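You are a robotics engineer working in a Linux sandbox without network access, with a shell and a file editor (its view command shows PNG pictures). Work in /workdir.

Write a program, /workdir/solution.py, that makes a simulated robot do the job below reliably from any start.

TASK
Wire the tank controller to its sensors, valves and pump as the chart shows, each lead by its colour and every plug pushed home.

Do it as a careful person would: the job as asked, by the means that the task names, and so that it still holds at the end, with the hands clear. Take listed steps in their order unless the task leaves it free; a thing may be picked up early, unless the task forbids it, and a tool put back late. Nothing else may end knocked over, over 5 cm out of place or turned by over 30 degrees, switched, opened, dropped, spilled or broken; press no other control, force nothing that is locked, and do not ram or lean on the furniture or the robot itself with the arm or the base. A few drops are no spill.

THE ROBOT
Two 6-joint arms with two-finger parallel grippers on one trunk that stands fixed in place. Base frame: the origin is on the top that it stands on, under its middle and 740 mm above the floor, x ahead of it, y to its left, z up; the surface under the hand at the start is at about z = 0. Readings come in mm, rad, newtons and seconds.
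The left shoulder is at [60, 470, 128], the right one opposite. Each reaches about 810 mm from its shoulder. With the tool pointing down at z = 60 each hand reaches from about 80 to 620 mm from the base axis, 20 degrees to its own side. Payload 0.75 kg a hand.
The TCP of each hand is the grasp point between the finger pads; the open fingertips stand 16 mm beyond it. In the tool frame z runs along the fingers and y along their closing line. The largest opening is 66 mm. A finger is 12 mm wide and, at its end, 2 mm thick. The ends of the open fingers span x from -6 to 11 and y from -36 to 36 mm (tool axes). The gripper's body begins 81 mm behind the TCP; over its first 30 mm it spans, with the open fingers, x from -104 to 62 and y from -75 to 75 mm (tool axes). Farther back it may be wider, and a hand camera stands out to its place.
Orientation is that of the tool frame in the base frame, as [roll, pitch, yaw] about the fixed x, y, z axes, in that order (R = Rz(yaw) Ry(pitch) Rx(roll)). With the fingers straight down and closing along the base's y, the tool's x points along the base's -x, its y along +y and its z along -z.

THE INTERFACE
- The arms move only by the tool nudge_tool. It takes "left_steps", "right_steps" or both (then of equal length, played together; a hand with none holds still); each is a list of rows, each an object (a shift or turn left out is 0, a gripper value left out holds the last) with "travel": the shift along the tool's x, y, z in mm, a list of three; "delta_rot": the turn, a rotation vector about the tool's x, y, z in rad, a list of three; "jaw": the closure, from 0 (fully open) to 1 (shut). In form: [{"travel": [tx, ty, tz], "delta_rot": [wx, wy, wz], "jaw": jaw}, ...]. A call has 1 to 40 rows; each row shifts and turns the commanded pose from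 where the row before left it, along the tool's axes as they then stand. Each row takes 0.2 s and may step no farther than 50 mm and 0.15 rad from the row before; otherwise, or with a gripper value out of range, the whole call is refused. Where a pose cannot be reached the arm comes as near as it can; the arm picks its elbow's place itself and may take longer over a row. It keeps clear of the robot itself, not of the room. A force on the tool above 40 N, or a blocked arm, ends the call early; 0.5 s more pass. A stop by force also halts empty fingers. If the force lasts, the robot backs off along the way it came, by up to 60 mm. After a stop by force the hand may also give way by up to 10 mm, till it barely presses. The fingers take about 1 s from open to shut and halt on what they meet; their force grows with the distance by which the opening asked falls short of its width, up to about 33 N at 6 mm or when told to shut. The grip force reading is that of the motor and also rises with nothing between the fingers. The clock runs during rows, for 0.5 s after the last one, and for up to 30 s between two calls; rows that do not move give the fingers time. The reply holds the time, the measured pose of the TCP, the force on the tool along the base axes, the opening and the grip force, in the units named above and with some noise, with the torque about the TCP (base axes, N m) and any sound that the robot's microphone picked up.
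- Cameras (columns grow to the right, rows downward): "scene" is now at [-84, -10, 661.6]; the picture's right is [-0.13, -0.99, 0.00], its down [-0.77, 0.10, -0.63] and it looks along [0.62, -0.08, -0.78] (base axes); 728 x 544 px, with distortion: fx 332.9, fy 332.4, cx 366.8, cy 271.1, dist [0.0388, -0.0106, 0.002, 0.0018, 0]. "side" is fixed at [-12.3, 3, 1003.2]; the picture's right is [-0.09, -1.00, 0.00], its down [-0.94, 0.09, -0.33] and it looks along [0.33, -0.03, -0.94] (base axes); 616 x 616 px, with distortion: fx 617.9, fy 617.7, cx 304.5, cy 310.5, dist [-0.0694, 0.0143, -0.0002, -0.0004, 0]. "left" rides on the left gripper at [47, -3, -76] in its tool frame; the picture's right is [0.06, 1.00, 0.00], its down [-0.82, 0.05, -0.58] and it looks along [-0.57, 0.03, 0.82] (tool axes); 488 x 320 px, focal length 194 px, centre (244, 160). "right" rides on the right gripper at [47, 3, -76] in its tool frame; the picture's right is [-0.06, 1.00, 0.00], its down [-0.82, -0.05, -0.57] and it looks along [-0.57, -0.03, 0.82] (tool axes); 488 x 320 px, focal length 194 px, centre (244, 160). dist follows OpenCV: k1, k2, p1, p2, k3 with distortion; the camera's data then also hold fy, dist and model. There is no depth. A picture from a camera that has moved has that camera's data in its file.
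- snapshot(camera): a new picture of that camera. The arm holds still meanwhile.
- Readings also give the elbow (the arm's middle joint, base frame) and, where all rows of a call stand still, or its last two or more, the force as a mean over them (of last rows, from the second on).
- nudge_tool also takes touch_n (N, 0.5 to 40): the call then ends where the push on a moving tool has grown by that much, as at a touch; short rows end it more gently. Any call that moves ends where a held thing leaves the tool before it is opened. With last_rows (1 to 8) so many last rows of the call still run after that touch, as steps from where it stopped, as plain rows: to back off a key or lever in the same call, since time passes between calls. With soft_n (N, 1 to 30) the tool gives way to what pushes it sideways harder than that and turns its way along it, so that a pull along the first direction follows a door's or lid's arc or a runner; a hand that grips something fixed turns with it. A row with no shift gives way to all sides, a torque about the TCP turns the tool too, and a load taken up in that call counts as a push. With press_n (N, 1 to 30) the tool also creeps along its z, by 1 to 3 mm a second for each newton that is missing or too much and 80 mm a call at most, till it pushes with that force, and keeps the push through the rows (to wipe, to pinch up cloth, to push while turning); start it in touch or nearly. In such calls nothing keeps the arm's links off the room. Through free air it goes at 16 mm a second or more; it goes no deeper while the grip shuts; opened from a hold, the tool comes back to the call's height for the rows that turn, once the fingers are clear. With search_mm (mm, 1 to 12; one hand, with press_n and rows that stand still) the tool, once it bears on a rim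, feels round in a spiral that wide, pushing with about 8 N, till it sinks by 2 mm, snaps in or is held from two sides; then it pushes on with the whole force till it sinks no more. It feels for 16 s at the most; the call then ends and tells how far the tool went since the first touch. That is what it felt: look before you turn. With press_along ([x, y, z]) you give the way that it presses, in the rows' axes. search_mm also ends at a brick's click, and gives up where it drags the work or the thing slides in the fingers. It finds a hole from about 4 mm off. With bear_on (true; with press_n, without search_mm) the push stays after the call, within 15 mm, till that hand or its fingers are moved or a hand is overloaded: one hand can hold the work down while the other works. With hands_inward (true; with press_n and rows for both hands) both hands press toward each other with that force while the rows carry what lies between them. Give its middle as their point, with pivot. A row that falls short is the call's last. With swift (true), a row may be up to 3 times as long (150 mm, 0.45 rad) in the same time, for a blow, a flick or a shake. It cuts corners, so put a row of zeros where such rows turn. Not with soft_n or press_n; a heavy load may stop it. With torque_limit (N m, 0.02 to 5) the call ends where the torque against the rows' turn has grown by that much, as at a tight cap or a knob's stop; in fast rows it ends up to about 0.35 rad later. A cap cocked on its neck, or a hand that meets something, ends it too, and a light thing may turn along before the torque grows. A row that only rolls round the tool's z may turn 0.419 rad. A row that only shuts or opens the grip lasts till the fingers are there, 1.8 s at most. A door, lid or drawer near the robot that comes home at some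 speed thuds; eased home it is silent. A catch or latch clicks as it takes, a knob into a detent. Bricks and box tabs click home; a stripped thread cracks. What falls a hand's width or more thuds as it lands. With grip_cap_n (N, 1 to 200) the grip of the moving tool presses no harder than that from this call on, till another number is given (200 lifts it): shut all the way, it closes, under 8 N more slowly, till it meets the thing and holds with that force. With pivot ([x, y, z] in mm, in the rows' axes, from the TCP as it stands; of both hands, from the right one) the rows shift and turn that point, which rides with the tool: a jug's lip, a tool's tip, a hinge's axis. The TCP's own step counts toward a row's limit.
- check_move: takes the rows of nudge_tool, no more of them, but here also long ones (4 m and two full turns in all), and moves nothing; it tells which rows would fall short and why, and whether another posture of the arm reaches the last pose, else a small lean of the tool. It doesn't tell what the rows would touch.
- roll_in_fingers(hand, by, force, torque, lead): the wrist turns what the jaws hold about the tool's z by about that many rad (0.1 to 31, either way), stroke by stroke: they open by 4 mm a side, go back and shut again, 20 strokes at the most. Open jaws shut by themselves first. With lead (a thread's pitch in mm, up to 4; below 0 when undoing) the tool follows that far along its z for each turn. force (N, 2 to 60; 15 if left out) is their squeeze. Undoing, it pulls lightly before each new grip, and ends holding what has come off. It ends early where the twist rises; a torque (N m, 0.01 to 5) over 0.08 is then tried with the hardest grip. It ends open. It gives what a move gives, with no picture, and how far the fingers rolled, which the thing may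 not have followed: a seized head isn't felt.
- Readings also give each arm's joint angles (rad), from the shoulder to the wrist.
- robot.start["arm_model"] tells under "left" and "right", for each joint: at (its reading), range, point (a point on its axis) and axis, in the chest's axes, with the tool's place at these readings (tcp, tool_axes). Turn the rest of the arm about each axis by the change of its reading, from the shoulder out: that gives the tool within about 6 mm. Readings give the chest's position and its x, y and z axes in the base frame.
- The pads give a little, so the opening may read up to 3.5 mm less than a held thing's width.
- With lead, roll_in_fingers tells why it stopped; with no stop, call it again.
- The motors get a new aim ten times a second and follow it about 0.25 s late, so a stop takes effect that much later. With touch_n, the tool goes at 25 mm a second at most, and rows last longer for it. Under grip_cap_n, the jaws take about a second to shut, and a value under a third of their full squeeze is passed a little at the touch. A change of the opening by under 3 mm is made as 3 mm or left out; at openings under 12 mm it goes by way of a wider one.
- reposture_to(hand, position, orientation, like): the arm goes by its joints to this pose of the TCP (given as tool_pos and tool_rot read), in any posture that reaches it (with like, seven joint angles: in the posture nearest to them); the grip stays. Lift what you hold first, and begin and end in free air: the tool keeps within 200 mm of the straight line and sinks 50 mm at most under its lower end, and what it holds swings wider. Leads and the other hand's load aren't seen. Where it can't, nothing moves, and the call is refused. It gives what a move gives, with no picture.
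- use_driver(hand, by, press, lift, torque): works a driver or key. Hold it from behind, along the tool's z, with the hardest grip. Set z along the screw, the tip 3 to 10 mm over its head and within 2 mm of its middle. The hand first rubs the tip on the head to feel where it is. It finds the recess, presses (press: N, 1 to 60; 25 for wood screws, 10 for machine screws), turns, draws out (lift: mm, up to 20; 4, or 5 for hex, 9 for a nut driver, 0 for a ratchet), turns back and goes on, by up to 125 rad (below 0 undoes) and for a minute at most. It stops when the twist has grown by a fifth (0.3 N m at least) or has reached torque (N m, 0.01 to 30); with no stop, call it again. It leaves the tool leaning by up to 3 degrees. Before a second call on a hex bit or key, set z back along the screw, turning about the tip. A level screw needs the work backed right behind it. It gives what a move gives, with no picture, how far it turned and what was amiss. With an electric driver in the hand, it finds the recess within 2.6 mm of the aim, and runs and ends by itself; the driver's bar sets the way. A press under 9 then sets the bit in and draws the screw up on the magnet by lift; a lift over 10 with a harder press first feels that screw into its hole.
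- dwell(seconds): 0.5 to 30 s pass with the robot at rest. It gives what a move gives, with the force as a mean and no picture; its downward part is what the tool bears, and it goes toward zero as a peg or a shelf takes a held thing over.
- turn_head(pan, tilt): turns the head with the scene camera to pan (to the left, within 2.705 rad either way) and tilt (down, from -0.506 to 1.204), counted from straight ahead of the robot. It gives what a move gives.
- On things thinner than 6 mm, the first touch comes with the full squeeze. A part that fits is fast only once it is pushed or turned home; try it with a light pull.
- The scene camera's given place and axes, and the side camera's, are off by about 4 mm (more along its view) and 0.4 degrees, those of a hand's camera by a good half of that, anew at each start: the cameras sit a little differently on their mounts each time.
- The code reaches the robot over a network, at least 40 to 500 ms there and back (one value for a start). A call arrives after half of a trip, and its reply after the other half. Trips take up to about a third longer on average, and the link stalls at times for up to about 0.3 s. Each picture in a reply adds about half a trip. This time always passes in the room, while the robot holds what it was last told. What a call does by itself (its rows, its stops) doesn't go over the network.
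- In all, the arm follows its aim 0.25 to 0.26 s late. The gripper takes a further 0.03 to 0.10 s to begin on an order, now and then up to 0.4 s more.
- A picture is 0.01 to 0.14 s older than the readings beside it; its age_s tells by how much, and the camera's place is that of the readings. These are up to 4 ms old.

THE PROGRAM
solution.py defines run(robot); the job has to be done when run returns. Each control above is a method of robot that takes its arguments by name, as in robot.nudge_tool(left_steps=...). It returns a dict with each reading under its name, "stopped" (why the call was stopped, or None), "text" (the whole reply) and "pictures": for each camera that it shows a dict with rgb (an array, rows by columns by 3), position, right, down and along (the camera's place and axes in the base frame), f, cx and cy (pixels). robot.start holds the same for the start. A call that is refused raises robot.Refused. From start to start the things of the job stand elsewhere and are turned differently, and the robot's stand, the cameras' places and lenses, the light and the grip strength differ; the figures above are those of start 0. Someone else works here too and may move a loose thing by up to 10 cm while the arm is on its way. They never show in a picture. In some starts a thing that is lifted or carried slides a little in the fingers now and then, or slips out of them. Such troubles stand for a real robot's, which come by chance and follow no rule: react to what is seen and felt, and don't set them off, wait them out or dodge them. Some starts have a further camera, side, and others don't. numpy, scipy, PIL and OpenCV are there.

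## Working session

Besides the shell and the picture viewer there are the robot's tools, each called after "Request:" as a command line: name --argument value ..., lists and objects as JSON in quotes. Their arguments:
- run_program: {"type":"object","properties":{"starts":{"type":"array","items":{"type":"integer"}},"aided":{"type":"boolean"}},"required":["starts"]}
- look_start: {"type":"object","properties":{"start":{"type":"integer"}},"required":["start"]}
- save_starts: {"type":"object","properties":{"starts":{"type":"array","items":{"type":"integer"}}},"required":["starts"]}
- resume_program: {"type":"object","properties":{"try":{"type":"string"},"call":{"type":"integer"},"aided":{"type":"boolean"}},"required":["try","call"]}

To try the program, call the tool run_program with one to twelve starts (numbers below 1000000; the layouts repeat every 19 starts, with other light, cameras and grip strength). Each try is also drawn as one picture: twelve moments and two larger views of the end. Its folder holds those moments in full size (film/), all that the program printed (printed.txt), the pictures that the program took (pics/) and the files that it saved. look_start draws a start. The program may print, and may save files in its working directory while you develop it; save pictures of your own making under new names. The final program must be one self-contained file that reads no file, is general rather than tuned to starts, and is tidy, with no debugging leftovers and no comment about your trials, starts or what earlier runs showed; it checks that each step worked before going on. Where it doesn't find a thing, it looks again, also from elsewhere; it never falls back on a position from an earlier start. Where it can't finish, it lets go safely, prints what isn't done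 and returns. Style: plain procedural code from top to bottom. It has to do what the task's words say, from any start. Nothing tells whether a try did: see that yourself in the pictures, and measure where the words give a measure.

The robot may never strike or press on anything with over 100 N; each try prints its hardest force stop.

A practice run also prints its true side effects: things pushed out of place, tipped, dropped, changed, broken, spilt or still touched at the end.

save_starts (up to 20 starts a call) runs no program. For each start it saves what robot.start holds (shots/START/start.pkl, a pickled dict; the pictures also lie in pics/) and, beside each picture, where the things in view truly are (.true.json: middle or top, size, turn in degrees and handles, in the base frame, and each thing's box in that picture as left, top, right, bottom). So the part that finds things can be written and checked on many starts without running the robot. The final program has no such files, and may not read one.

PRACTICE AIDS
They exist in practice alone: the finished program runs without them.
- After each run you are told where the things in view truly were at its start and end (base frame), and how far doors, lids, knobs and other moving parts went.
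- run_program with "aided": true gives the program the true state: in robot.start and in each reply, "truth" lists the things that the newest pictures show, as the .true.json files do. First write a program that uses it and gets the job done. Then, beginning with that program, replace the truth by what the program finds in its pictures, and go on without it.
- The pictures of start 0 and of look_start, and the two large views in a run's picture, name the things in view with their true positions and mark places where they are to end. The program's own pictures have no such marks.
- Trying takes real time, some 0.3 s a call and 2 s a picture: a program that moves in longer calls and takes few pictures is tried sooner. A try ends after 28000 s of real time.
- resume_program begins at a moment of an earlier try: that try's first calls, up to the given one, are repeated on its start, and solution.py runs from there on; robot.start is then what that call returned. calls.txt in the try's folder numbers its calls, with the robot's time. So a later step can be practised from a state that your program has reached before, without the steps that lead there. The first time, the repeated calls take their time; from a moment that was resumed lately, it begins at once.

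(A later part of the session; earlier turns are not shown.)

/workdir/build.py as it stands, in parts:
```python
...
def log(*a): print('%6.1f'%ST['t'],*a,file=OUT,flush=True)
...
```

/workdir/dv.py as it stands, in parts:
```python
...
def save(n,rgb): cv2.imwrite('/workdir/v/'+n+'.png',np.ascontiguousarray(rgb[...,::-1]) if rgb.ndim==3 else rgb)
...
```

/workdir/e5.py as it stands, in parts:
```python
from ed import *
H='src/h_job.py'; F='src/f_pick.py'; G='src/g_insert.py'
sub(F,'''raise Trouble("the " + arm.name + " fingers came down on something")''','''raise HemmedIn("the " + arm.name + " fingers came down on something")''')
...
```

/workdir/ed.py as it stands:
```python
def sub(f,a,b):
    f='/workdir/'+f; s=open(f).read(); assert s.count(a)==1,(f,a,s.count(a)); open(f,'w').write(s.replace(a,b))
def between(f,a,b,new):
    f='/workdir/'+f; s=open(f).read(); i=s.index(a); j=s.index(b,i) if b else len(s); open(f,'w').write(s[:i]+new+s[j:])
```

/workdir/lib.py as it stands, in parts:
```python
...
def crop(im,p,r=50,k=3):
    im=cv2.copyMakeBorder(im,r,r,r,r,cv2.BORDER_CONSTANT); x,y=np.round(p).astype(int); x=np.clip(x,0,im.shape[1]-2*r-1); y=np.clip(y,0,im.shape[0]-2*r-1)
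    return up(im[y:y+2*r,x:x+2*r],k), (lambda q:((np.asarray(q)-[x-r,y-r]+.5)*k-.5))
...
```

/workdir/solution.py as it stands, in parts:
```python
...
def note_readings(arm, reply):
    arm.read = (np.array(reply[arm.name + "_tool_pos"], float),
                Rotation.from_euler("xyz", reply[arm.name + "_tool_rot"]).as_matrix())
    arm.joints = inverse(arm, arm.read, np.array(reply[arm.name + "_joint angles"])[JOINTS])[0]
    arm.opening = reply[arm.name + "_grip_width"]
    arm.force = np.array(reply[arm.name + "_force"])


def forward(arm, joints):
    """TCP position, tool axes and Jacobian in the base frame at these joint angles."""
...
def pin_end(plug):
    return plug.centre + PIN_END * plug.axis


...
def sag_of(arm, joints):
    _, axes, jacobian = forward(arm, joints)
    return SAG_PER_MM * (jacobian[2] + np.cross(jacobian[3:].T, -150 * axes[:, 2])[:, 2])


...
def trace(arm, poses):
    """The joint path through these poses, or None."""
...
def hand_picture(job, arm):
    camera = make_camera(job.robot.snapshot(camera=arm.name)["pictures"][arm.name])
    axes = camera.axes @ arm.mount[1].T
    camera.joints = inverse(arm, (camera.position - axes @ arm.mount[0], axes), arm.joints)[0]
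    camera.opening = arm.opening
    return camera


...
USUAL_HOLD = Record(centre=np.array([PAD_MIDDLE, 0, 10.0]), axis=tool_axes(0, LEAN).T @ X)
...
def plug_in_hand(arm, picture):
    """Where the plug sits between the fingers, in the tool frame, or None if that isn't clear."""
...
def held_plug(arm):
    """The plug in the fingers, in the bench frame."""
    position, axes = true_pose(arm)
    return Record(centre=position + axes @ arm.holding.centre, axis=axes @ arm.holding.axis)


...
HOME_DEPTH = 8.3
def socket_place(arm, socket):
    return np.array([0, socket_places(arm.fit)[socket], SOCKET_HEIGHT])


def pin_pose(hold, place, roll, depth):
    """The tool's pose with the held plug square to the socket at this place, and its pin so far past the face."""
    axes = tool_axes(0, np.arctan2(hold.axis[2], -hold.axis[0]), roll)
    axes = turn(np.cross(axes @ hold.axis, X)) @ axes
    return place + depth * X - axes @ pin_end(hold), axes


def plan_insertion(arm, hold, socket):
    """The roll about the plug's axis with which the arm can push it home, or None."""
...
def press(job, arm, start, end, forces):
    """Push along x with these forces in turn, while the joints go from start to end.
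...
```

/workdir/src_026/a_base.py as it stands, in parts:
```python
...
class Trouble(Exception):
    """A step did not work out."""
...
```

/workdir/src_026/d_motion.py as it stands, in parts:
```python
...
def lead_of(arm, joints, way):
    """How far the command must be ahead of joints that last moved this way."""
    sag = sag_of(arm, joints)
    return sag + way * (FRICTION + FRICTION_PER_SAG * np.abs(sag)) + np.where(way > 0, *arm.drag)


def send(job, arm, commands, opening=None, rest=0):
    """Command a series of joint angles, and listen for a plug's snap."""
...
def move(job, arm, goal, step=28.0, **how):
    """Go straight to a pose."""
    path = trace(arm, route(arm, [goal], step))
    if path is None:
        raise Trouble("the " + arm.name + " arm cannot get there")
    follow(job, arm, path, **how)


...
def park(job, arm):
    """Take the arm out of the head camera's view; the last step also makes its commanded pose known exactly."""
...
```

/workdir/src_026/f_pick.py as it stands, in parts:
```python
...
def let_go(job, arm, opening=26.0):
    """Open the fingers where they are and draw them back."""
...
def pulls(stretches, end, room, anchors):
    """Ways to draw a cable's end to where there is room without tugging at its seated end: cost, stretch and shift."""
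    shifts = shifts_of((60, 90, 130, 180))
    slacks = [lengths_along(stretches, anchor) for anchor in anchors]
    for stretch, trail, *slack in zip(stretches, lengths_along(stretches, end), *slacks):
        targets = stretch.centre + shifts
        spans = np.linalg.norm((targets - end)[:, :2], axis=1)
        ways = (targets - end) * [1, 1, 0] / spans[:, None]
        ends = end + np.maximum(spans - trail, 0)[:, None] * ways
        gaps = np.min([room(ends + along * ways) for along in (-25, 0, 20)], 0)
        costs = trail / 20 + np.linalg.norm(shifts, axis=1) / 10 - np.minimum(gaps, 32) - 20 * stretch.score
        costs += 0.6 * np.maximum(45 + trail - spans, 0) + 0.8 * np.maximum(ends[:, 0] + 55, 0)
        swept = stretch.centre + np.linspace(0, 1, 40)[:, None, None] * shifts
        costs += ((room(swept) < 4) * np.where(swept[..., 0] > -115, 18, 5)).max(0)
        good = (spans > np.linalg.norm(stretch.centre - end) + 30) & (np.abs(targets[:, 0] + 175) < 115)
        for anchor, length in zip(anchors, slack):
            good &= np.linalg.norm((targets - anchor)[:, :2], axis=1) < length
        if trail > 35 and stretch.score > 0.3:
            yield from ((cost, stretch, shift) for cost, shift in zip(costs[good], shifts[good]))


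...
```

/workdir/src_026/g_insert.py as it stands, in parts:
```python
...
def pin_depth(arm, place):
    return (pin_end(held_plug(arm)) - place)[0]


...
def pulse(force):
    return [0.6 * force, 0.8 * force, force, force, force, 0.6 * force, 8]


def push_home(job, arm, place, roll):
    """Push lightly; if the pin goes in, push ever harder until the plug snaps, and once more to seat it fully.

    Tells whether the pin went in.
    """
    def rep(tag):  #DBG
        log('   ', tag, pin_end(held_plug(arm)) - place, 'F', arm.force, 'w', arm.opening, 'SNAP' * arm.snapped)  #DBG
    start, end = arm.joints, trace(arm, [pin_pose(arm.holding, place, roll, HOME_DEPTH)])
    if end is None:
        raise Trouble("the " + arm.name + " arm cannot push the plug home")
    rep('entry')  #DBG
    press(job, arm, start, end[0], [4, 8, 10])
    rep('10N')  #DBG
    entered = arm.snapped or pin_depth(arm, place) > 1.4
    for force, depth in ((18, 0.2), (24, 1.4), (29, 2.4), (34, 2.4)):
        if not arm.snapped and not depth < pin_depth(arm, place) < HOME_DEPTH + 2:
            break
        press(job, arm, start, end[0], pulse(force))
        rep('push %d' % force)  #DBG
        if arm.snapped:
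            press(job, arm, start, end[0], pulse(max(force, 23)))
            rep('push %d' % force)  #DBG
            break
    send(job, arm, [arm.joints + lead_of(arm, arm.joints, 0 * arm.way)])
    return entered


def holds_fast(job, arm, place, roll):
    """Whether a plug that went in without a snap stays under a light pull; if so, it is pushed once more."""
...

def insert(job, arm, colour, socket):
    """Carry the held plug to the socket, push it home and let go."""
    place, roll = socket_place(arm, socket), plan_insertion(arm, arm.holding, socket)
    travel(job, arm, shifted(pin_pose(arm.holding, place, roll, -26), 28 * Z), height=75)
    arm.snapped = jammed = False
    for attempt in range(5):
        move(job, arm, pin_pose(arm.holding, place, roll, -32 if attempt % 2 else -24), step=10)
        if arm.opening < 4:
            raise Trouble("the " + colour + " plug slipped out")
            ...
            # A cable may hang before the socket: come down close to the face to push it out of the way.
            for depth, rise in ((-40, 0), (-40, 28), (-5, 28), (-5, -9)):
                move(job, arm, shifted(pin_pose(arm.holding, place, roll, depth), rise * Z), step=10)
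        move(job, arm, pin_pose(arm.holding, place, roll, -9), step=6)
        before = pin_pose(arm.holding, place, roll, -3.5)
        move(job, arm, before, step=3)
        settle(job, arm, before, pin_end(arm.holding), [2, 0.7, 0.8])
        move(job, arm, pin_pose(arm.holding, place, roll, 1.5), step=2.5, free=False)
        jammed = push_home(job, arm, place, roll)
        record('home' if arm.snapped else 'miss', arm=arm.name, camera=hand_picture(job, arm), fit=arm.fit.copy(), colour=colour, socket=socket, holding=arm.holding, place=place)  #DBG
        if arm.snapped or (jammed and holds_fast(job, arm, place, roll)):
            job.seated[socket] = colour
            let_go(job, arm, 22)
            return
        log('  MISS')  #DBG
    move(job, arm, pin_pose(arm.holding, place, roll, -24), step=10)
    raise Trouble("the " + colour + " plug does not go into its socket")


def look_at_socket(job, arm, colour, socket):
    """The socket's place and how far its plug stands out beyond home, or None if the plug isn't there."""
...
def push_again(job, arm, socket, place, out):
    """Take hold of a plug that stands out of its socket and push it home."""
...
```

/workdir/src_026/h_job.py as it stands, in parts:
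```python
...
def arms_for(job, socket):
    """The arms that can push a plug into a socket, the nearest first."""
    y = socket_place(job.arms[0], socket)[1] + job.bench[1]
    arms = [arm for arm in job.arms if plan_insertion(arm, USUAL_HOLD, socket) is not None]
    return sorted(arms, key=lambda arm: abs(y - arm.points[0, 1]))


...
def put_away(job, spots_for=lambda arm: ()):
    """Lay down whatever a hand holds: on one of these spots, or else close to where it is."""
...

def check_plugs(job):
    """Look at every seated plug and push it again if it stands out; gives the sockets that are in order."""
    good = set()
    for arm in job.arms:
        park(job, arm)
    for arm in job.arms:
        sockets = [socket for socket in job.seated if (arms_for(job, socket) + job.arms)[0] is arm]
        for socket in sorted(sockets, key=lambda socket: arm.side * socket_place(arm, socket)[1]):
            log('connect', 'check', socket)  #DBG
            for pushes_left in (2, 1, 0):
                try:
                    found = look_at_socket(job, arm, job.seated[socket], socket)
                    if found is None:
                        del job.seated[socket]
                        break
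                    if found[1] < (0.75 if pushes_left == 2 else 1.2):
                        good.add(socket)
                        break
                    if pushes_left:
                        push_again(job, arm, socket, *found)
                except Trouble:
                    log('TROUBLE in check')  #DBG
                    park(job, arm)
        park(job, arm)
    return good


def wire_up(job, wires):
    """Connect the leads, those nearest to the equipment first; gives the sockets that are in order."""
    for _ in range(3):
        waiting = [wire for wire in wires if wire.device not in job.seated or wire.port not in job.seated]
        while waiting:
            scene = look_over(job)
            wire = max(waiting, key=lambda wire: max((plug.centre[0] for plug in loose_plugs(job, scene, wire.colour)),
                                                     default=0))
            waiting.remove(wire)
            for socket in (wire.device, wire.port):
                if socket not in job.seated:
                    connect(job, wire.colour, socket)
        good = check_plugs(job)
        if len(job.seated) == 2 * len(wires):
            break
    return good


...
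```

```bash
cd /workdir && python3 - <<'E'
import glob,re,collections
C=collections.Counter()
for f in sorted(glob.glob('runs/02[1457]_start*/log.txt')):
    L=open(f).read().split('\n'); stop=None; sock=None; snapped=False; arm=None
    for l in L:
        m=re.search(r'connect (\w+) (\d+)',l)
        if m: sock=(m[1],int(m[2]))
        m=re.search(r'STOPPED stopped in row (\d+) \((\w+) hand\): (.{15})',l)
        if m: stop=(int(m[1]),m[3])
        if ' entry ' in l: snapped=False; stop=None
        m=re.search(r'push (\d+) \[\s*([-\d.]+)',l)
        if m:
            if not snapped and sock[0]!='check':
                C[(int(m[1]),stop and stop[0],'SNAP' in l)]+=1
                if int(m[1])>=29 or (int(m[1])==24 and 'SNAP' not in l): print(f[5:16],sock,l.strip(),stop)
            snapped='SNAP' in l; stop=None
for k in sorted(C,key=str): print(k,C[k])
E
```

```text
021_start29 ('green', 7) 102.5     push 24 [ 5.7  0.  -0.3] F [ 1.9 -4.4  2.2] w 13.4 (5, 'the arm was blo')
021_start29 ('green', 7) 104.2     push 29 [ 9.8 -0.  -0.6] F [ 1.5 -1.9 -1.5] w 13.4 SNAP (5, 'the arm was blo')
021_start50 ('white', 4) 386.3     push 24 [ 3.5  0.8 -1.3] F [ 1.2  0.8 -1. ] w 13.4 (5, 'the arm was blo')
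021_start50 ('white', 4) 388.2     push 29 [ 5.7  0.9 -1.6] F [3.4 2.1 1.1] w 13.4 (6, 'the arm was blo')
021_start50 ('white', 4) 389.9     push 34 [ 5.8  0.9 -1.8] F [ 0.  -0.3 -0.8] w 13.4 (5, 'the arm was blo')
021_start50 ('yellow', 3) 666.7     push 24 [7.5 1.  0.8] F [-1.  -2.8 -2.6] w 13.4 (5, 'the arm was blo')
021_start50 ('yellow', 3) 668.6     push 29 [7.9 1.  0.9] F [-0.7 -2.8 -2.9] w 13.4 (5, 'the arm was blo')
021_start50 ('yellow', 3) 670.3     push 34 [10.7  1.  -1.5] F [ 0.4 -1.5 -0.6] w 13.4 SNAP (5, 'the arm was blo')
024_start36 ('red', 2) 331.6     push 24 [ 6.2 -0.  -0.7] F [-7.1 -0.4  5.5] w 13.5 None
024_start36 ('red', 2) 333.3     push 29 [10.   0.7 -0.5] F [-1.5  2.4 -1.3] w 13.5 SNAP (5, 'the arm was blo')
024_start40 ('white', 4) 203.4     push 24 [ 3.3 -0.2 -1.2] F [-10.9  -4.2   1.1] w 13.6 None
024_start40 ('white', 4) 204.9     push 29 [ 4.8  0.6 -1.1] F [3.5 4.6 1.9] w 13.6 (5, 'the arm was blo')
024_start40 ('white', 4) 206.6     push 34 [ 7.6 -0.1 -0.9] F [4.6 5.7 1.6] w 13.6 (5, 'the arm was blo')
024_start41 ('green', 0) 453.6     push 24 [6.5 0.3 0.2] F [2.8 4.3 5. ] w 13.5 (5, 'the arm was blo')
024_start41 ('green', 0) 455.2     push 29 [8.1 0.2 0.3] F [-1.2 -2.1  3.7] w 13.5 SNAP (5, 'the arm was blo')
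(18, 6, False) 1
(18, None, False) 104
(18, None, True) 261
(24, 5, False) 4
(24, 5, True) 28
(24, 6, True) 7
(24, None, False) 2
(24, None, True) 64
(29, 5, False) 2
(29, 5, True) 3
(29, 6, False) 1
(34, 5, False) 2
(34, 5, True) 1
```

```bash
cd /workdir && cat > exp.txt <<'E'
def experiment(job):
    robot=job.robot; arm=job.arms[1]; log(robot.start.get('text'))
    note_readings(arm,robot.dwell(seconds=.5))
    arm.command=forward(arm,arm.joints+sag_of(arm,arm.joints))[:2]
    arm.holding=USUAL_HOLD
    pic=hand_picture(job,arm); arm.holding=plug_in_hand(arm,pic) or arm.holding
    place=socket_place(arm,4)+[-0.1,0.6,-0.1]; roll=plan_insertion(arm,arm.holding,4)
    def rep(tag): log(tag,pin_end(held_plug(arm))-place,'axis',np.degrees(held_plug(arm).axis[1:]),'F',arm.force,'lead',arm.command[0]-arm.read[0],'w',arm.opening,arm.stopped,arm.snapped)
    log('roll',roll,'joints',np.degrees(arm.joints)); rep('now')
    start,end=arm.joints,trace(arm,[pin_pose(arm.holding,place,roll,HOME_DEPTH)])[0]
    for f in (6,10,14,17,20,22,24,26,28,30,33,36):
        press(job,arm,start,end,[f,f]); rep('static %d'%f)
        if arm.snapped: break
    pic=hand_picture(job,arm); plug_in_hand(arm,pic)
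E
cat > mkexp.sh <<'E'
#!/bin/bash
# usage: mkexp.sh RUNDIR T
cd /workdir && python3 build.py 2000 $1 $2 "experiment(job)" && cat exp.txt >> solution.py
E
chmod +x mkexp.sh && ./mkexp.sh 027_start73 182
```

```text
1821 lines
```

Request:
resume_program --try "026_start73" --call 149

```text
start 73: the program ran to its end; ended at 224 s after 15 calls; force stops 0; side effects: tc white lead a is still touched; picture: runs/028_start73/film.png
truly, at the start (base frame, mm): blue lead middle [148.0, 28.0, 3.0]; blue plug middle [153.0, 275.0, 7.0], turned 172.0 degrees; blue plug middle [142.0, -219.0, 7.0], turned 172.0 degrees; yellow lead middle [236.0, -32.0, 4.0]; yellow plug middle [331.0, 190.0, 7.0], turned -36.0 degrees; yellow plug middle [218.0, -272.0, 7.0], turned -175.0 degrees; green lead middle [209.0, 88.0, 3.0]; green plug middle [233.0, 334.0, 7.0], turned 173.0 degrees; green plug middle [185.0, -157.0, 7.0], turned 169.0 degrees; red lead middle [274.0, -3.0, 3.0]; red plug middle [271.0, 244.0, 7.0], turned 158.0 degrees; red plug middle [285.0, -250.0, 7.0], turned 169.0 degrees; white lead middle [293.0, 99.0, 3.0]; white plug middle [285.0, 346.0, 7.0], turned 172.0 degrees; white plug middle [297.0, -148.0, 7.0], turned 165.0 degrees; wiring chart middle [582.0, 61.0, 187.0], turned -91.0 degrees
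truly, at the end (base frame, mm): blue lead middle [148.0, 28.0, 3.0]; blue plug middle [153.0, 275.0, 7.0], turned 172.0 degrees; blue plug middle [142.0, -219.0, 7.0], turned 172.0 degrees; yellow lead middle [273.0, 110.0, 22.0]; yellow plug middle [356.0, 280.0, 40.0], turned -88.0 degrees; yellow plug middle [356.0, 34.0, 40.0], turned -89.0 degrees; green lead middle [186.0, 92.0, 3.0]; green plug middle [232.0, 332.0, 8.0], turned -17.0 degrees; green plug middle [186.0, -153.0, 7.0], turned -180.0 degrees; red lead middle [274.0, -3.0, 3.0]; red plug middle [270.0, 244.0, 7.0], turned -178.0 degrees; red plug middle [285.0, -250.0, 7.0], turned -179.0 degrees; white lead middle [253.0, -162.0, 15.0]; white plug middle [356.0, -13.0, 40.0], turned -85.0 degrees; white plug middle [355.0, -320.0, 39.0], turned 163.0 degrees; wiring chart middle [582.0, 61.0, 187.0], turned -91.0 degrees
```

```bash
cd /workdir && cp final_026.py solution.py; cut -c1-220 runs/028_start73/log.txt
```

```text
 209.3 time_s: 207.0
left_tool_pos: [259.7, 469.8, 276.9]
left_tool_rot: [3.14, -0.009, 3.139]
left_force: [0.2, 0.3, 0.0]
left_ft_torque: [0.0, -0.03, 0.04]
left_grip_width: 65.9
left_gripper_force: 0.0
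left_joint angles: [0.003, -0.504, 0.0, 1.883, -0.002, 1.773, -0.002]
left_elbow: [-32.9, 469.8, 418.9]
right_tool_pos: [345.8, -3.6, 59.6]
right_tool_rot: [-3.136, 0.291, -3.095]
right_force: [0.7, -0.5, -0.3]
right_ft_torque: [0.14, 0.0, 0.03]
right_grip_width: 13.7
right_gripper_force: 33.1
right_joint angles: [1.114, 0.649, 0.0, 1.19, -0.278, 1.178, 1.159]
right_elbow: [161.1, -265.0, 331.0]
right joints allow a turn about the tool's z of: [1.745, -4.189]
chest position: [0.0, 0.0, 128.0]
chest axes: [[1.0, 0.0, 0.0], [0.0, 1.0, 0.0], [0.0, 0.0, 1.0]]
head pan, tilt: [0.0, 0.949]
stops so far: 2
stopped in row 5 (right hand): the arm was blocked; the commanded pose is now the measured one
 210.4   in hand [ 5.3  1.  13.5] lean 11.4 yaw -2.3 score 0.64 0.84 tip [-21.3  -0.1  18.9]
 210.4 roll 0.0 joints [ 63.8  37.2  68.3 -16.   67.4  66.4]
 210.4 now [2.6 0.  1.9] axis [-2.4  3.1] F [ 0.5 -1.2 -0.1] lead [ 1.9  3.2 14.3] w 13.7 None False
 211.7 static 6 [ 2.5 -0.3  1.4] axis [-1.9  2.6] F [-5.7 -0.6  1. ] lead [24.1 -7.8 16.3] w 13.7 False False
 212.7 static 10 [ 2.4 -0.7  0.7] axis [-1.3  1.9] F [-9.9 -1.1  0. ] lead [ 38.7 -15.4  18. ] w 13.7 False False
 213.7 static 14 [ 2.4 -0.9  0.2] axis [-0.9  1.5] F [-15.2  -2.1   1.8] lead [ 53.  -23.8  19.6] w 13.7 False False
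 214.7 static 17 [ 2.5 -0.9 -0.3] axis [-0.6  1. ] F [-20.2  -5.7   0.1] lead [ 63.5 -30.4  20.9] w 13.7 False False
 216.1 STOPPED stopped in row 2 (right hand): the arm was blocked; the commanded pose is now the measured one
 216.1 static 20 [ 2.8 -1.   0.1] axis [0.1 0.3] F [-0.3 -1.8 -0.9] lead [ 1.9  3.2 14.3] w 13.3 stopped in row 2 (right hand): the arm was blocked; the commanded pose is now the measured one False
 217.5 STOPPED stopped in row 3 (right hand): the arm was blocked; the commanded pose is now the measured one
 217.5 static 22 [ 3.5 -0.5  0.1] axis [-0.2 -0.4] F [-0.4 -2.2 -0.8] lead [ 1.9  3.1 14.3] w 13.3 stopped in row 3 (right hand): the arm was blocked; the commanded pose is now the measured one False
 219.0 STOPPED stopped in row 3 (right hand): the arm was blocked; the commanded pose is now the measured one
 219.0 static 24 [ 3.6 -0.7 -0.3] axis [-0.3 -0.2] F [-1.3 -2.6 -2.1] lead [ 1.9  3.1 14.3] w 13.3 stopped in row 3 (right hand): the arm was blocked; the commanded pose is now the measured one False
 220.5 STOPPED stopped in row 4 (right hand): the arm was blocked; the commanded pose is now the measured one
 220.5 static 26 [ 3.6 -0.8 -0.2] axis [-0.4 -0.1] F [-1.4 -2.1  0. ] lead [ 1.9  3.1 14.3] w 13.3 stopped in row 4 (right hand): the arm was blocked; the commanded pose is now the measured one False
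 222.1 STOPPED stopped in row 4 (right hand): the arm was blocked; the commanded pose is now the measured one
 222.1 static 28 [ 3.7 -0.7 -0.2] axis [-0.2 -0.1] F [ 0.  -0.8 -0.7] lead [ 1.9  3.1 14.3] w 13.3 stopped in row 4 (right hand): the arm was blocked; the commanded pose is now the measured one False
 223.5    TEXT ['heard: snap']
 223.5 STOPPED stopped in row 4 (right hand): the arm was blocked; the commanded pose is now the measured one
 223.5 static 30 [ 8.4 -0.7  1.6] axis [-0.   0.8] F [6.3 8.6 4.5] lead [ 1.9  3.1 14.4] w 13.3 stopped in row 4 (right hand): the arm was blocked; the commanded pose is now the measured one True
 223.5   in hand [ 6.8  1.  12.6] lean 10.7 yaw -0.9 score 0.76 0.81 tip [-20.    0.6  17.7]
```

```bash
cd /workdir && awk '$1>190 && $1<240' runs/024_start40/log.txt | grep -v 'settle\|grasp\|seen\|STOPPED' | cut -c1-140 | head -32; grep 'check white 4' runs/024_start40/log.txt| cut -c1-140; echo ------; awk '$1>372 && $1<425' runs/021_start50/log.txt | grep -v 'settle\|grasp\|seen\|STOPPED' | cut -c1-140| head -30;  grep 'check white 4' runs/021_start50/log.txt| cut -c1-140; echo; grep -h ' tug ' runs/02[0-7]*/log.txt; echo; python3 - <<'E'
import glob,re,numpy as np
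d=[];ch=[]
for f in sorted(glob.glob('runs/02[145]_start*/log.txt')):
    s=open(f).read()
    for m in re.finditer(r'push \d+ \[\s*([-\d.]+)[^\n]*SNAP',s): d.append(float(m[1]))
    for m in re.finditer(r'  check \w+ \d+ \[\s*([-\d.]+)',s): ch.append(float(m[1]))
print('depth at snap',np.percentile(d,[0,1,5,50,95,99,100]),len(d)); print('check',np.percentile(ch,[0,1,2,5,50,95,100]),len(ch), np.sort(ch)[:12])
E
```

```text
 192.5   in hand [ 3.9 -0.4  9.9] lean 15.8 yaw 0.2 score 0.79 0.91 tip [-22.3  -0.3  17.3]
 192.5   socket [ 0.2 -0.4 -0.1] 45 1.0
 198.2     entry [-1.8  0.3 -0.3] F [-6.3 -7.   1.3] w 13.6 
 199.4     10N [ 1.1 -0.4 -0.2] F [-14.9  -7.6   2.1] w 13.6 
 201.4     push 18 [ 2.6  0.1 -0.5] F [-11.3  -2.9   0. ] w 13.6 
 203.4     push 24 [ 3.3 -0.2 -1.2] F [-10.9  -4.2   1.1] w 13.6 
 204.9     push 29 [ 4.8  0.6 -1.1] F [3.5 4.6 1.9] w 13.6 
 206.6     push 34 [ 7.6 -0.1 -0.9] F [4.6 5.7 1.6] w 13.6 
 207.4   MISS
 209.1 TROUBLE the right arm met something
 209.1   lay down [-70 -60] 0.7536002785203965
 221.2 connect white 4 [(array([ -6., -98.,   7.]), 3, np.float64(0.94))]
 227.9 TROUBLE the white plug is not where it was
 233.8 connect white 4 [(array([ -5., -98.,   7.]), 3, np.float64(0.93))]
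 576.2   check white 4 [-0.3  0.2  0.2] 0.82 0.53
------
 374.1   in hand [-1.8 -0.1 14.2] lean 21.8 yaw -0.2 score 0.58 0.78 tip [-27.   -0.2  24.3]
 374.1   socket [ 0.3  0.1 -0.2] 46 1.0
 380.6     entry [-1.2  0.2  0.4] F [-7.3 -7.9  2.8] w 13.4 
 382.2     10N [ 1.6  0.7 -0.5] F [-18.9 -10.7   2.9] w 13.4 
 384.4     push 18 [ 2.9  0.6 -2.1] F [-8.6 -0.8  3.1] w 13.4 
 386.3     push 24 [ 3.5  0.8 -1.3] F [ 1.2  0.8 -1. ] w 13.4 
 388.2     push 29 [ 5.7  0.9 -1.6] F [3.4 2.1 1.1] w 13.4 
 389.9     push 34 [ 5.8  0.9 -1.8] F [ 0.  -0.3 -0.8] w 13.4 
 391.1   MISS
 393.2   in hand [ 1.  -0.1 12.9] lean 21.1 yaw 0.4 score 0.64 0.90 tip [-24.4   0.1  22.7]
 393.2   socket [ 0.1  0.1 -0.3] 43 1.0
 407.8     entry [-1.3  0.3  0.3] F [-6.3 -6.8  0.6] w 13.6 
 409.4     10N [2.  0.7 0.5] F [-14.9  -7.    2.6] w 13.4 
 411.7    TEXT ['heard: snap']
 411.7     push 18 [6.7 0.5 0.8] F [-5.8  3.  -1.3] w 13.4 SNAP
 414.0     push 18 [6.8 0.6 0.8] F [-8.5 -2.2  1. ] w 13.4 SNAP
 900.4   check white 4 [-0.4  0.5  0.1] 0.85 0.67


depth at snap [ 5.7    6.6    7.1    8.6    9.7    9.983 10.9  ] 718
check [-1.5   -1.117 -0.8   -0.6   -0.     0.4    0.7  ] 384 [-1.5 -1.5 -1.5 -1.2 -1.1 -0.9 -0.9 -0.8 -0.8 -0.7 -0.7 -0.7]
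```

```bash
cd /workdir && awk '$1>206 && $1<290' runs/024_start40/log.txt | grep -v 'settle' | cut -c1-190 | head -50; grep -h 'white 4' runs/024_start40/log.txt | cut -c1-150; python3 - <<'E'
import glob,re,collections
C=collections.defaultdict(list)
for f in sorted(glob.glob('runs/02[1457]_start*/log.txt')):
    L=open(f).read().split('\n'); sock=None; snapped=False
    for l in L:
        m=re.search(r'connect (\w+) (\d+)',l)
        if m: sock=(m[1],int(m[2]))
        if ' entry ' in l: snapped=False
        m=re.search(r'push (\d+) \[\s*([-\d.]+)',l)
        if m:
            if not snapped and sock[0]!='check' and 'SNAP' in l: C[sock].append(int(m[1]))
            snapped='SNAP' in l
for k in sorted(C): print(k,collections.Counter(C[k]))
E
```

```text
 206.6 STOPPED stopped in row 5 (right hand): the arm was blocked; the commanded pose is now the measured one
 206.6     push 34 [ 7.6 -0.1 -0.9] F [4.6 5.7 1.6] w 13.6 
 207.4   MISS
 209.1 STOPPED stopped in row 5 (right hand): the force on the tool passed its limit at 40 N (the readings are from after the stop); the commanded pose is now the measured one
 209.1 TROUBLE the right arm met something
 209.1   lay down [-70 -60] 0.7536002785203965
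 213.6 STOPPED stopped in row 6 (right hand): the force on the tool passed its limit at 40 N (the readings are from after the stop); the commanded pose is now the measured one
 221.2 connect white 4 [(array([ -6., -98.,   7.]), 3, np.float64(0.94))]
 221.2   grasp {'lean': 0.26, 'roll': 0.0, 'along': -16.0, 'opening': 28.0, 'floor': 0.0, 'flip': 0.0, 'cost': 9.0} None
 226.0   seen white [-11.  -93.5   7.5] 6.0 rough 0.79 fit 0.51 tilt 0.0 [0. 0. 0.]
 226.0   grasp {'lean': 0.4, 'roll': 0.0, 'along': -4.0, 'opening': 28.0, 'floor': 0.0, 'flip': 0.0, 'cost': 2.2} None
 227.9 TROUBLE the white plug is not where it was
 233.8 connect white 4 [(array([ -5., -98.,   7.]), 3, np.float64(0.93))]
 233.8   grasp {'lean': 0.26, 'roll': 0.0, 'along': -16.0, 'opening': 28.0, 'floor': 0.0, 'flip': 0.0, 'cost': 9.0} None
 238.7   seen white [-10.5 -93.5   7.5] 3.0 rough 0.79 fit 0.51 tilt 0.0 [0. 0. 0.]
 238.7   grasp {'lean': 0.4, 'roll': 0.0, 'along': -4.0, 'opening': 28.0, 'floor': 0.0, 'flip': 0.0, 'cost': 2.2} None
 240.6 TROUBLE the white plug is not where it was
 246.5 connect white 4 [(array([ -5., -98.,   7.]), 3, np.float64(0.93))]
 246.5   FREE white right [ -44.  -100.     2.5] [-55.4  23.    0. ] -42.6
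 254.3   down [ 0.6 -1.   2.6]
 255.5   PULL [-46.  -98.    2.5] [-55.4  23.    0. ] 3.1
 256.5   drag [-1.9 -2.7 -4.7]
 257.7   drag [-1.1 -0.5 -1.4]
 258.9   drag [-0.3 -0.6 -1.4]
 260.1   drag [ 0.2 -1.1 -0.7]
 267.9 connect white 4 [(array([-76., -40.,   7.]), 33, np.float64(0.86))]
 267.9   grasp {'lean': 0.26, 'roll': 0.0, 'along': 0.0, 'opening': 28.0, 'floor': 0.0, 'flip': 0.0, 'cost': 0.0} None
 272.3   seen white [-80.5 -42.4   9.2] 32.3 rough 0.97 fit 0.87 tilt -2.0 [-1.  -1.4  1.7]
 272.3   grasp {'lean': 0.26, 'roll': 0.0, 'along': 0.0, 'opening': 28.0, 'floor': 0.0, 'flip': 0.0, 'cost': 0.0} None
 274.1   seen white [-81.4 -42.8  10.1] 32.4 rough 0.68 fit 0.87 tilt -2.7 [-1.9 -1.9  0.9]
 274.1   grasp {'lean': 0.26, 'roll': 0.0, 'along': 0.0, 'opening': 28.0, 'floor': 0.0, 'flip': 0.0, 'cost': 0.0} None
 277.2   down [-0.6 -1.8  0.3]
 279.4   holding 13.3 [1.2 0.  8.6] 14.8
 279.4   in hand [ 0.9 -0.3 10.3] lean 16.3 yaw -0.0 score 0.56 0.76 tip [-25.2  -0.4  18. ]
 283.8   in hand [ 0.6 -0.4 10.6] lean 15.5 yaw 0.1 score 0.79 0.93 tip [-25.6  -0.3  17.9]
 283.8   socket [ 0.  -0.5 -0.3] 46 1.0
 287.8     entry [-1.4 -0.3 -0. ] F [-5.5 -5.7  1.3] w 13.6 
 289.1     10N [ 1.5 -0.8  0.2] F [-15.7  -7.3   0.5] w 13.6 
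 172.9 connect white 4 [(array([-116.,    9.,    7.]), 75, np.float64(0.82))]
 221.2 connect white 4 [(array([ -6., -98.,   7.]), 3, np.float64(0.94))]
 233.8 connect white 4 [(array([ -5., -98.,   7.]), 3, np.float64(0.93))]
 246.5 connect white 4 [(array([ -5., -98.,   7.]), 3, np.float64(0.93))]
 267.9 connect white 4 [(array([-76., -40.,   7.]), 33, np.float64(0.86))]
 576.2   check white 4 [-0.3  0.2  0.2] 0.82 0.53
('blue', 1) Counter({18: 22, 24: 14})
('blue', 5) Counter({18: 25, 24: 11})
('green', 0) Counter({18: 21, 24: 14, 29: 1})
('green', 7) Counter({18: 24, 24: 11, 29: 1})
('red', 2) Counter({18: 25, 24: 10, 29: 1})
('red', 8) Counter({18: 34, 24: 3})
('white', 4) Counter({18: 26, 24: 11})
('white', 9) Counter({18: 32, 24: 5})
('yellow', 3) Counter({18: 21, 24: 14, 34: 1})
('yellow', 6) Counter({18: 31, 24: 6})
```

```bash
cd /workdir && python3 - <<'E'
from ed import *
between('src/g_insert.py','def push_home(','def insert(','''def relax(job, arm):
    arm.way = 0 * arm.way
    send(job, arm, [arm.joints + lead_of(arm, arm.joints, arm.way)])


def push_home(job, arm, place, roll, pushes=((18, 0.2), (24, 1.4))):
    """Push lightly, then with each force for which the pin is deep enough in, until the plug snaps.

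    After the snap it is pushed once more to seat it fully.
    """
    def rep(tag):  #DBG
        log('   ', tag, pin_end(held_plug(arm)) - place, np.degrees(held_plug(arm).axis[1:]), 'F', arm.force, 'w', arm.opening, 'SNAP' * arm.snapped)  #DBG
    start, end = arm.joints, trace(arm, [pin_pose(arm.holding, place, roll, HOME_DEPTH)])
    if end is None:
        raise Trouble("the " + arm.name + " arm cannot push the plug home")
    rep('entry')  #DBG
    press(job, arm, start, end[0], [4, 8, 10])
    rep('10N')  #DBG
    for force, depth in pushes:
        if not arm.snapped and not depth < pin_depth(arm, place) < HOME_DEPTH + 2:
            break
        press(job, arm, start, end[0], pulse(force))
        rep('push %d' % force)  #DBG
        if arm.snapped:
            press(job, arm, start, end[0], pulse(max(force, 23)))
            rep('push %d' % force)  #DBG
            break
    relax(job, arm)


def work_home(job, arm, place, roll):
    """Square a plug that sticks in its socket by what the hand camera sees, and push it harder each time."""
    for force in (26, 31, 36):
        if arm.snapped:
            break
        arm.holding = plug_in_hand(arm, hand_picture(job, arm)) or arm.holding
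        log('  WORK', force, pin_end(held_plug(arm)) - place, np.degrees(held_plug(arm).axis[1:]))  #DBG
        if pin_depth(arm, place) < 0.5:
            break
        move(job, arm, pin_pose(arm.holding, place, roll, pin_depth(arm, place)), free=False)
        push_home(job, arm, place, roll, ((14, 0), (force, 0)))


def comes_out(job, arm, place):
    """Pull straight at a plug with a moderate force at most; tells whether it has left its socket."""
    start = arm.joints
    for force in (6, 9, 12, 15, 18):
        if pin_depth(arm, place) > -2.5:
            press(job, arm, start, start, [-force] * 2)
            log('  tug', force, pin_end(held_plug(arm)) - place, arm.force)  #DBG
    relax(job, arm)
    return pin_depth(arm, place) < -1


''')
sub('src/g_insert.py','''        jammed = push_home(job, arm, place, roll)
''','''        push_home(job, arm, place, roll)
        jammed = pin_depth(arm, place) > 1
        if jammed:
            work_home(job, arm, place, roll)
''')
sub('src/g_insert.py','(jammed and holds_fast(job, arm, place, roll))','(jammed and not comes_out(job, arm, place))')
sub('src/f_pick.py','spans = np.linalg.norm((targets - end)[:, :2], axis=1)','spans = np.linalg.norm((targets - end)[:, :2], axis=1) + 0.01')
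E
sed -n '/^def insert/,$p' src/g_insert.py | cut -c1-140; ls -la runs/024_start40/rec.pkl runs/021_start50/rec.pkl; awk '$2>201 && $2<208' runs/024_start40/calls.txt; awk '$2>383 && $2<392' runs/021_start50/calls.txt; grep ' fit ' runs/021_start50/log.txt | head -3 | cut -c1-200
```

```text
def insert(job, arm, colour, socket):
    """Carry the held plug to the socket, push it home and let go."""
    place, roll = socket_place(arm, socket), plan_insertion(arm, arm.holding, socket)
    travel(job, arm, shifted(pin_pose(arm.holding, place, roll, -26), 28 * Z), height=75)
    arm.snapped = jammed = False
    for attempt in range(5):
        move(job, arm, pin_pose(arm.holding, place, roll, -32 if attempt % 2 else -24), step=10)
        if arm.opening < 4:
            raise Trouble("the " + colour + " plug slipped out")
        picture = hand_picture(job, arm)
        record('hold', arm=arm.name, camera=picture, fit=arm.fit.copy(), colour=colour, socket=socket, holding=arm.holding)  #DBG
        hold = plug_in_hand(arm, picture)
        if hold is None and attempt == 0:
            continue
        if hold is None and attempt > 1:
            break
        arm.holding = hold or arm.holding
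        place, roll = socket_in_view(arm, picture, socket, held_plug(arm)), plan_insertion(arm, arm.holding, socket)
        if roll is None:
            raise Trouble("the " + colour + " plug has shifted in the fingers")
        if jammed:
            # A cable may hang before the socket: come down close to the face to push it out of the way.
            for depth, rise in ((-40, 0), (-40, 28), (-5, 28), (-5, -9)):
                move(job, arm, shifted(pin_pose(arm.holding, place, roll, depth), rise * Z), step=10)
        move(job, arm, pin_pose(arm.holding, place, roll, -9), step=6)
        before = pin_pose(arm.holding, place, roll, -3.5)
        move(job, arm, before, step=3)
        settle(job, arm, before, pin_end(arm.holding), [2, 0.7, 0.8])
        move(job, arm, pin_pose(arm.holding, place, roll, 1.5), step=2.5, free=False)
        push_home(job, arm, place, roll)
        jammed = pin_depth(arm, place) > 1
        if jammed:
            work_home(job, arm, place, roll)
        record('home' if arm.snapped else 'miss', arm=arm.name, camera=hand_picture(job, arm), fit=arm.fit.copy(), colour=colour, socket=soc
        if arm.snapped or (jammed and not comes_out(job, arm, place)):
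            job.seated[socket] = colour
            let_go(job, arm, 22)
            return
        log('  MISS')  #DBG
    move(job, arm, pin_pose(arm.holding, place, roll, -24), step=10)
    raise Trouble("the " + colour + " plug does not go into its socket")


def look_at_socket(job, arm, colour, socket):
    """The socket's place and how far its plug stands out beyond home, or None if the plug isn't there."""
    place, roll = socket_place(arm, socket), plan_insertion(arm, USUAL_HOLD, socket) or 0.0
    found = None
    for distance, back in ((50, 0), (60, 25)):
        above = backed_off(pin_pose(USUAL_HOLD, place, roll, HOME_DEPTH - back), distance)
        travel(job, arm, above, 50, height=0 if true_pose(arm)[0][2] < 130 else 130, rest=1)
        camera, images = look_down(job, arm, place - 70 * X)
        plug = Record(centre=place + (HOME_DEPTH - PIN_END) * X, axis=X)
        seen = socket_in_view(arm, camera, socket, plug)
        plug.centre += seen - place
        record('check', arm=arm.name, camera=camera, fit=arm.fit.copy(), colour=colour, socket=socket, plug=plug)  #DBG
        if colour_shares(camera, images, plug)[colour] < 0.2:
            continue
        fitted = search_plug(camera, plug, np.mgrid[-8:2.1:0.5, -1:1.1:0.5, 0:1].reshape(3, -1).T, [0 * Z])
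        fitted = fit_plug(camera, fitted, np.array([3, 0.7, 0.1, 0.01, 0.02, 0.02]))
        log('  check', colour, socket, fitted.centre - plug.centre, round(fitted.score, 2), round(colour_shares(camera, images, plug)[colour
        if fitted.score > 0.55:
            return seen, (plug.centre - fitted.centre)[0]
        found = seen, 0.0
    return found


def push_again(job, arm, socket, place, out):
    """Take hold of a plug that stands out of its socket and push it home."""
    roll = plan_insertion(arm, USUAL_HOLD, socket)
    if roll is None:
        raise Trouble("the " + arm.name + " arm cannot get at the seated plug")
    plug = Record(centre=place + (HOME_DEPTH - PIN_END - out) * X, axis=X)
    close_on(job, arm, pin_pose(USUAL_HOLD, place, roll, HOME_DEPTH - out), 24, plug)
    arm.snapped = False
    try:
        push_home(job, arm, place, roll)
    finally:
        let_go(job, arm, 22)
140 201.4 s nudge_tool
141 203.4 s nudge_tool
142 204.9 s nudge_tool
143 206.6 s nudge_tool
144 207.4 s nudge_tool
145 207.5 s snapshot
247 384.4 s nudge_tool
248 386.3 s nudge_tool
249 388.2 s nudge_tool
250 389.9 s nudge_tool
251 391.1 s nudge_tool
252 391.4 s snapshot
  32.8 fit left [-0.5 -0.3  0.6 -1.2  1.9  0.8] [-0.7  2.1 -3.8] [ 417.1   36.5    0.   320.1  200.1 -201.  -300.  -400. ]
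  67.7 fit right [ 0.4  0.1  0.1 -0.8 -0.2  1.9] [ 0.5  1.6 -1.5] [ 419.6   29.8    0.   321.   200.  -200.  -300.  -400. ]
  80.2   seen green [ -43.9 -317.2    7.5] -78.5 rough 0.99 fit 0.76 tilt 10.2 [0.6 1.3 0. ]ls: cannot access 'runs/024_start40/rec.pkl': No such file or directory
ls: cannot access 'runs/021_start50/rec.pkl': No such file or directory
```

```bash
cd /workdir && python3 - <<'E'
from ed import *
sub('src/g_insert.py','''    """Take hold of a plug that stands out of its socket and push it home."""''','''    """Take hold of a plug that stands out of its socket and push it home; one that sticks is put in anew."""''')
between('src/g_insert.py','''    arm.snapped = False
    try:''',None,'''    arm.snapped = False
    try:
        if out < 3.5:
            push_home(job, arm, place, roll)
            return
        work_home(job, arm, place, roll)
        if not arm.snapped and comes_out(job, arm, place):
            colour = job.seated.pop(socket)
            move(job, arm, pin_pose(arm.holding, place, roll, -24), step=10)
            insert(job, arm, colour, socket)
    finally:
        if arm.holding and socket in job.seated:
            let_go(job, arm, 22)


''')
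between('src/h_job.py','def check_plugs(','def wire_up(','''def check_plug(job, arm, socket):
    """Look at a seated plug and push it again if it stands out; tells whether it is in order."""
    for pushes_left in (2, 1, 0):
        log('connect', 'check', socket)  #DBG
        try:
            found = look_at_socket(job, arm, job.seated[socket], socket)
            if found is None:
                del job.seated[socket]
            elif found[1] < (0.75 if pushes_left == 2 else 1.2):
                return True
            elif pushes_left:
                push_again(job, arm, socket, *found)
        except Trouble:
            log('TROUBLE in check')  #DBG
            put_away(job)
            park(job, arm)
        if socket not in job.seated:
            break
    return False


def check_plugs(job):
    """The sockets whose plugs are in order."""
    good = set()
    for arm in job.arms:
        park(job, arm)
    for arm in job.arms:
        sockets = [socket for socket in job.seated if (arms_for(job, socket) + job.arms)[0] is arm]
        for socket in sorted(sockets, key=lambda socket: arm.side * socket_place(arm, socket)[1]):
            if check_plug(job, arm, socket):
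                good.add(socket)
        park(job, arm)
    return good


''')
E
tail -c 300 src/g_insert.py | cat -A | tail -5; head -3 src/h_job.py; cat > exp.txt <<'E'
def experiment(job):
    robot=job.robot; arm=job.arms[1]
    note_readings(arm,robot.dwell(seconds=.5))
    arm.command=forward(arm,arm.joints+sag_of(arm,arm.joints))[:2]
    arm.holding=USUAL_HOLD
    place=socket_place(arm,4)+[-0.1,0.6,-0.1]; roll=0.0
    work_home(job,arm,place,roll)
    log('snapped',arm.snapped)
    if not arm.snapped: log('out',comes_out(job,arm,place))
    else: let_go(job,arm,22)
E
./mkexp.sh 027_start73 182
```

```text
    finally:$
        if arm.holding and socket in job.seated:$
            let_go(job, arm, 22)$
$
$


# ---------------------------------------------------------------- the job
1857 lines
```

Request:
resume_program --try "026_start73" --call 149

```text
start 73: the program ran to its end; ended at 235 s after 25 calls; force stops 0; side effects: tc white lead a is still touched; picture: runs/029_start73/film.png
truly, at the start (base frame, mm): blue lead middle [148.0, 28.0, 3.0]; blue plug middle [153.0, 275.0, 7.0], turned 172.0 degrees; blue plug middle [142.0, -219.0, 7.0], turned 172.0 degrees; yellow lead middle [236.0, -32.0, 4.0]; yellow plug middle [331.0, 190.0, 7.0], turned -36.0 degrees; yellow plug middle [218.0, -272.0, 7.0], turned -175.0 degrees; green lead middle [209.0, 88.0, 3.0]; green plug middle [233.0, 334.0, 7.0], turned 173.0 degrees; green plug middle [185.0, -157.0, 7.0], turned 169.0 degrees; red lead middle [274.0, -3.0, 3.0]; red plug middle [271.0, 244.0, 7.0], turned 158.0 degrees; red plug middle [285.0, -250.0, 7.0], turned 169.0 degrees; white lead middle [293.0, 99.0, 3.0]; white plug middle [285.0, 346.0, 7.0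], turned 172.0 degrees; white plug middle [297.0, -148.0, 7.0], turned 165.0 degrees; wiring chart middle [582.0, 61.0, 187.0], turned -91.0 degrees
truly, at the end (base frame, mm): blue lead middle [148.0, 28.0, 3.0]; blue plug middle [153.0, 275.0, 7.0], turned 172.0 degrees; blue plug middle [142.0, -219.0, 7.0], turned 172.0 degrees; yellow lead middle [255.0, 125.0, 21.0]; yellow plug middle [356.0, 280.0, 40.0], turned -88.0 degrees; yellow plug middle [356.0, 34.0, 40.0], turned -89.0 degrees; green lead middle [186.0, 92.0, 3.0]; green plug middle [232.0, 332.0, 8.0], turned -17.0 degrees; green plug middle [186.0, -153.0, 7.0], turned -180.0 degrees; red lead middle [274.0, -3.0, 3.0]; red plug middle [270.0, 244.0, 7.0], turned -178.0 degrees; red plug middle [285.0, -250.0, 7.0], turned -179.0 degrees; white lead middle [235.0, -163.0, 14.0]; white plug middle [308.0, 8.0, 36.0], turned -81.0 degrees; white plug middle [355.0, -320.0, 39.0], turned 163.0 degrees; wiring chart middle [582.0, 61.0, 187.0], turned -91.0 degrees
```

```bash
cd /workdir && cut -c1-150 $(ls -d runs/* | tail -1)/log.txt; cp final_026.py solution.py
```

```text
 210.4   in hand [ 5.3  0.9 13.6] lean 11.3 yaw -2.4 score 0.64 0.81 tip [-21.4  -0.2  18.9]
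 210.4   WORK 26 [ 2.6 -0.   1.9] [-2.5  3.1]
 211.7     entry [ 2.6 -0.5  0.1] [-0.2  0.3] F [-2.9 -6.3  2. ] w 13.7 
 213.0     10N [ 2.5 -0.9 -0.4] [-0.3 -0.1] F [-12.6  -3.4   5.8] w 13.7 
 215.0     push 14 [ 2.5 -0.9 -0.6] [-0.4 -0.2] F [-10.2  -2.1   6. ] w 13.7 
 216.4 STOPPED stopped in row 5 (right hand): the arm was blocked; the commanded pose is now the measured one
 216.4     push 26 [ 2.9 -0.7 -0.8] [-0.4 -0.2] F [-0.6 -1.5 -2.1] w 13.7 
 217.2   in hand [ 5.5  1.  13.1] lean 6.3 yaw -1.8 score 0.74 0.75 tip [-21.6   0.1  16. ]
 217.2   WORK 31 [ 2.5 -0.4  2.1] [0.1 4.8]
 218.5     entry [ 2.8 -0.7  0.4] [-0.6  0.2] F [-5.2 -8.8  3. ] w 13.7 
 219.7     10N [ 2.7 -1.2  0. ] [-0.6  0. ] F [-14.5  -7.9   4.1] w 13.7 
 221.7     push 14 [ 2.7 -1.2 -0. ] [-0.9 -0.2] F [-12.5  -7.7   5.1] w 13.7 
 223.0 STOPPED stopped in row 4 (right hand): the arm was blocked; the commanded pose is now the measured one
 223.0     push 31 [ 4.  -0.6 -0.9] [-0.9 -0.4] F [-1.1 -1.3 -1.9] w 13.7 
 223.8   in hand [ 6.2  1.1 13. ] lean 0.7 yaw -1.3 score 0.66 0.76 tip [-21.    0.4  13.3]
 223.8   WORK 36 [ 3.2 -0.3  1.9] [-0.3  5.2]
 225.1     entry [ 3.1 -0.6  1.9] [-0.3  0.3] F [-4.2 -7.6  2.3] w 13.7 
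 226.3     10N [ 3.  -1.1  1.6] [-0.3 -0.1] F [-17.3  -9.9   3.6] w 13.7 
 228.3     push 14 [ 3.1 -1.   1.3] [-0.4 -0.1] F [-9.6  0.4  6.9] w 13.7 
 229.8 STOPPED stopped in row 5 (right hand): the arm was blocked; the commanded pose is now the measured one
 229.8     push 36 [ 4.6 -0.8 -0. ] [-0.5 -0.1] F [-1.  -1.8 -3.6] w 13.7 
 230.6 snapped False
 231.6   tug 6 [ 4.3 -0.7  0.1] [ 2.7 -4.2 -3.2]
 232.6   tug 9 [ 3.6 -0.4  0.1] [ 7.5 -0.6  1.5]
 233.6   tug 12 [-40.1  21.9  -2.6] [1.9 3.9 1.2]
 234.5 out True
```

```bash
cd /workdir && ls runs/029_start73/pics runs/028_start73/pics runs/029_start73/film | tr '\n' ' '; python3 - <<'E'
from PIL import Image, ImageDraw
import glob
fs=['runs/026_start73/pics/165_right.png']+[f for f in sorted(glob.glob('runs/029_start73/pics/*right.png')) if '000' not in f][:3]+[f for f in sorted(glob.glob('runs/028_start73/pics/*right.png'))][-1:]+['runs/026_start73/pics/394_right.png']
W=Image.new('RGB',(1350,1100))
for k,n in enumerate(fs):
    im=Image.open(n).crop((204,70,294,180) if k<5 else (200,40,290,150)).resize((450,550),Image.BICUBIC).point(lambda v:min(255,int(255*(v/160)**0.7)))
    ImageDraw.Draw(im).text((5,5),n[5:],fill=(255,255,0))
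    W.paste(im,(k%3*450,k//3*550))
W.save('v/a.png')
E
```

```text
runs/028_start73/pics: 182_right.json 182_right.png 194_right.json 194_right.png  runs/029_start73/film: 00_206s.png 01_206s.png 02_216s.png 03_216s.png 04_216s.png 05_216s.png 06_228s.png 07_228s.png 08_228s.png 09_228s.png 10_235s.png 11_235s.png  runs/029_start73/pics: 182_right.json 182_right.png 189_right.json 189_right.png 195_right.json 195_right.png 
```

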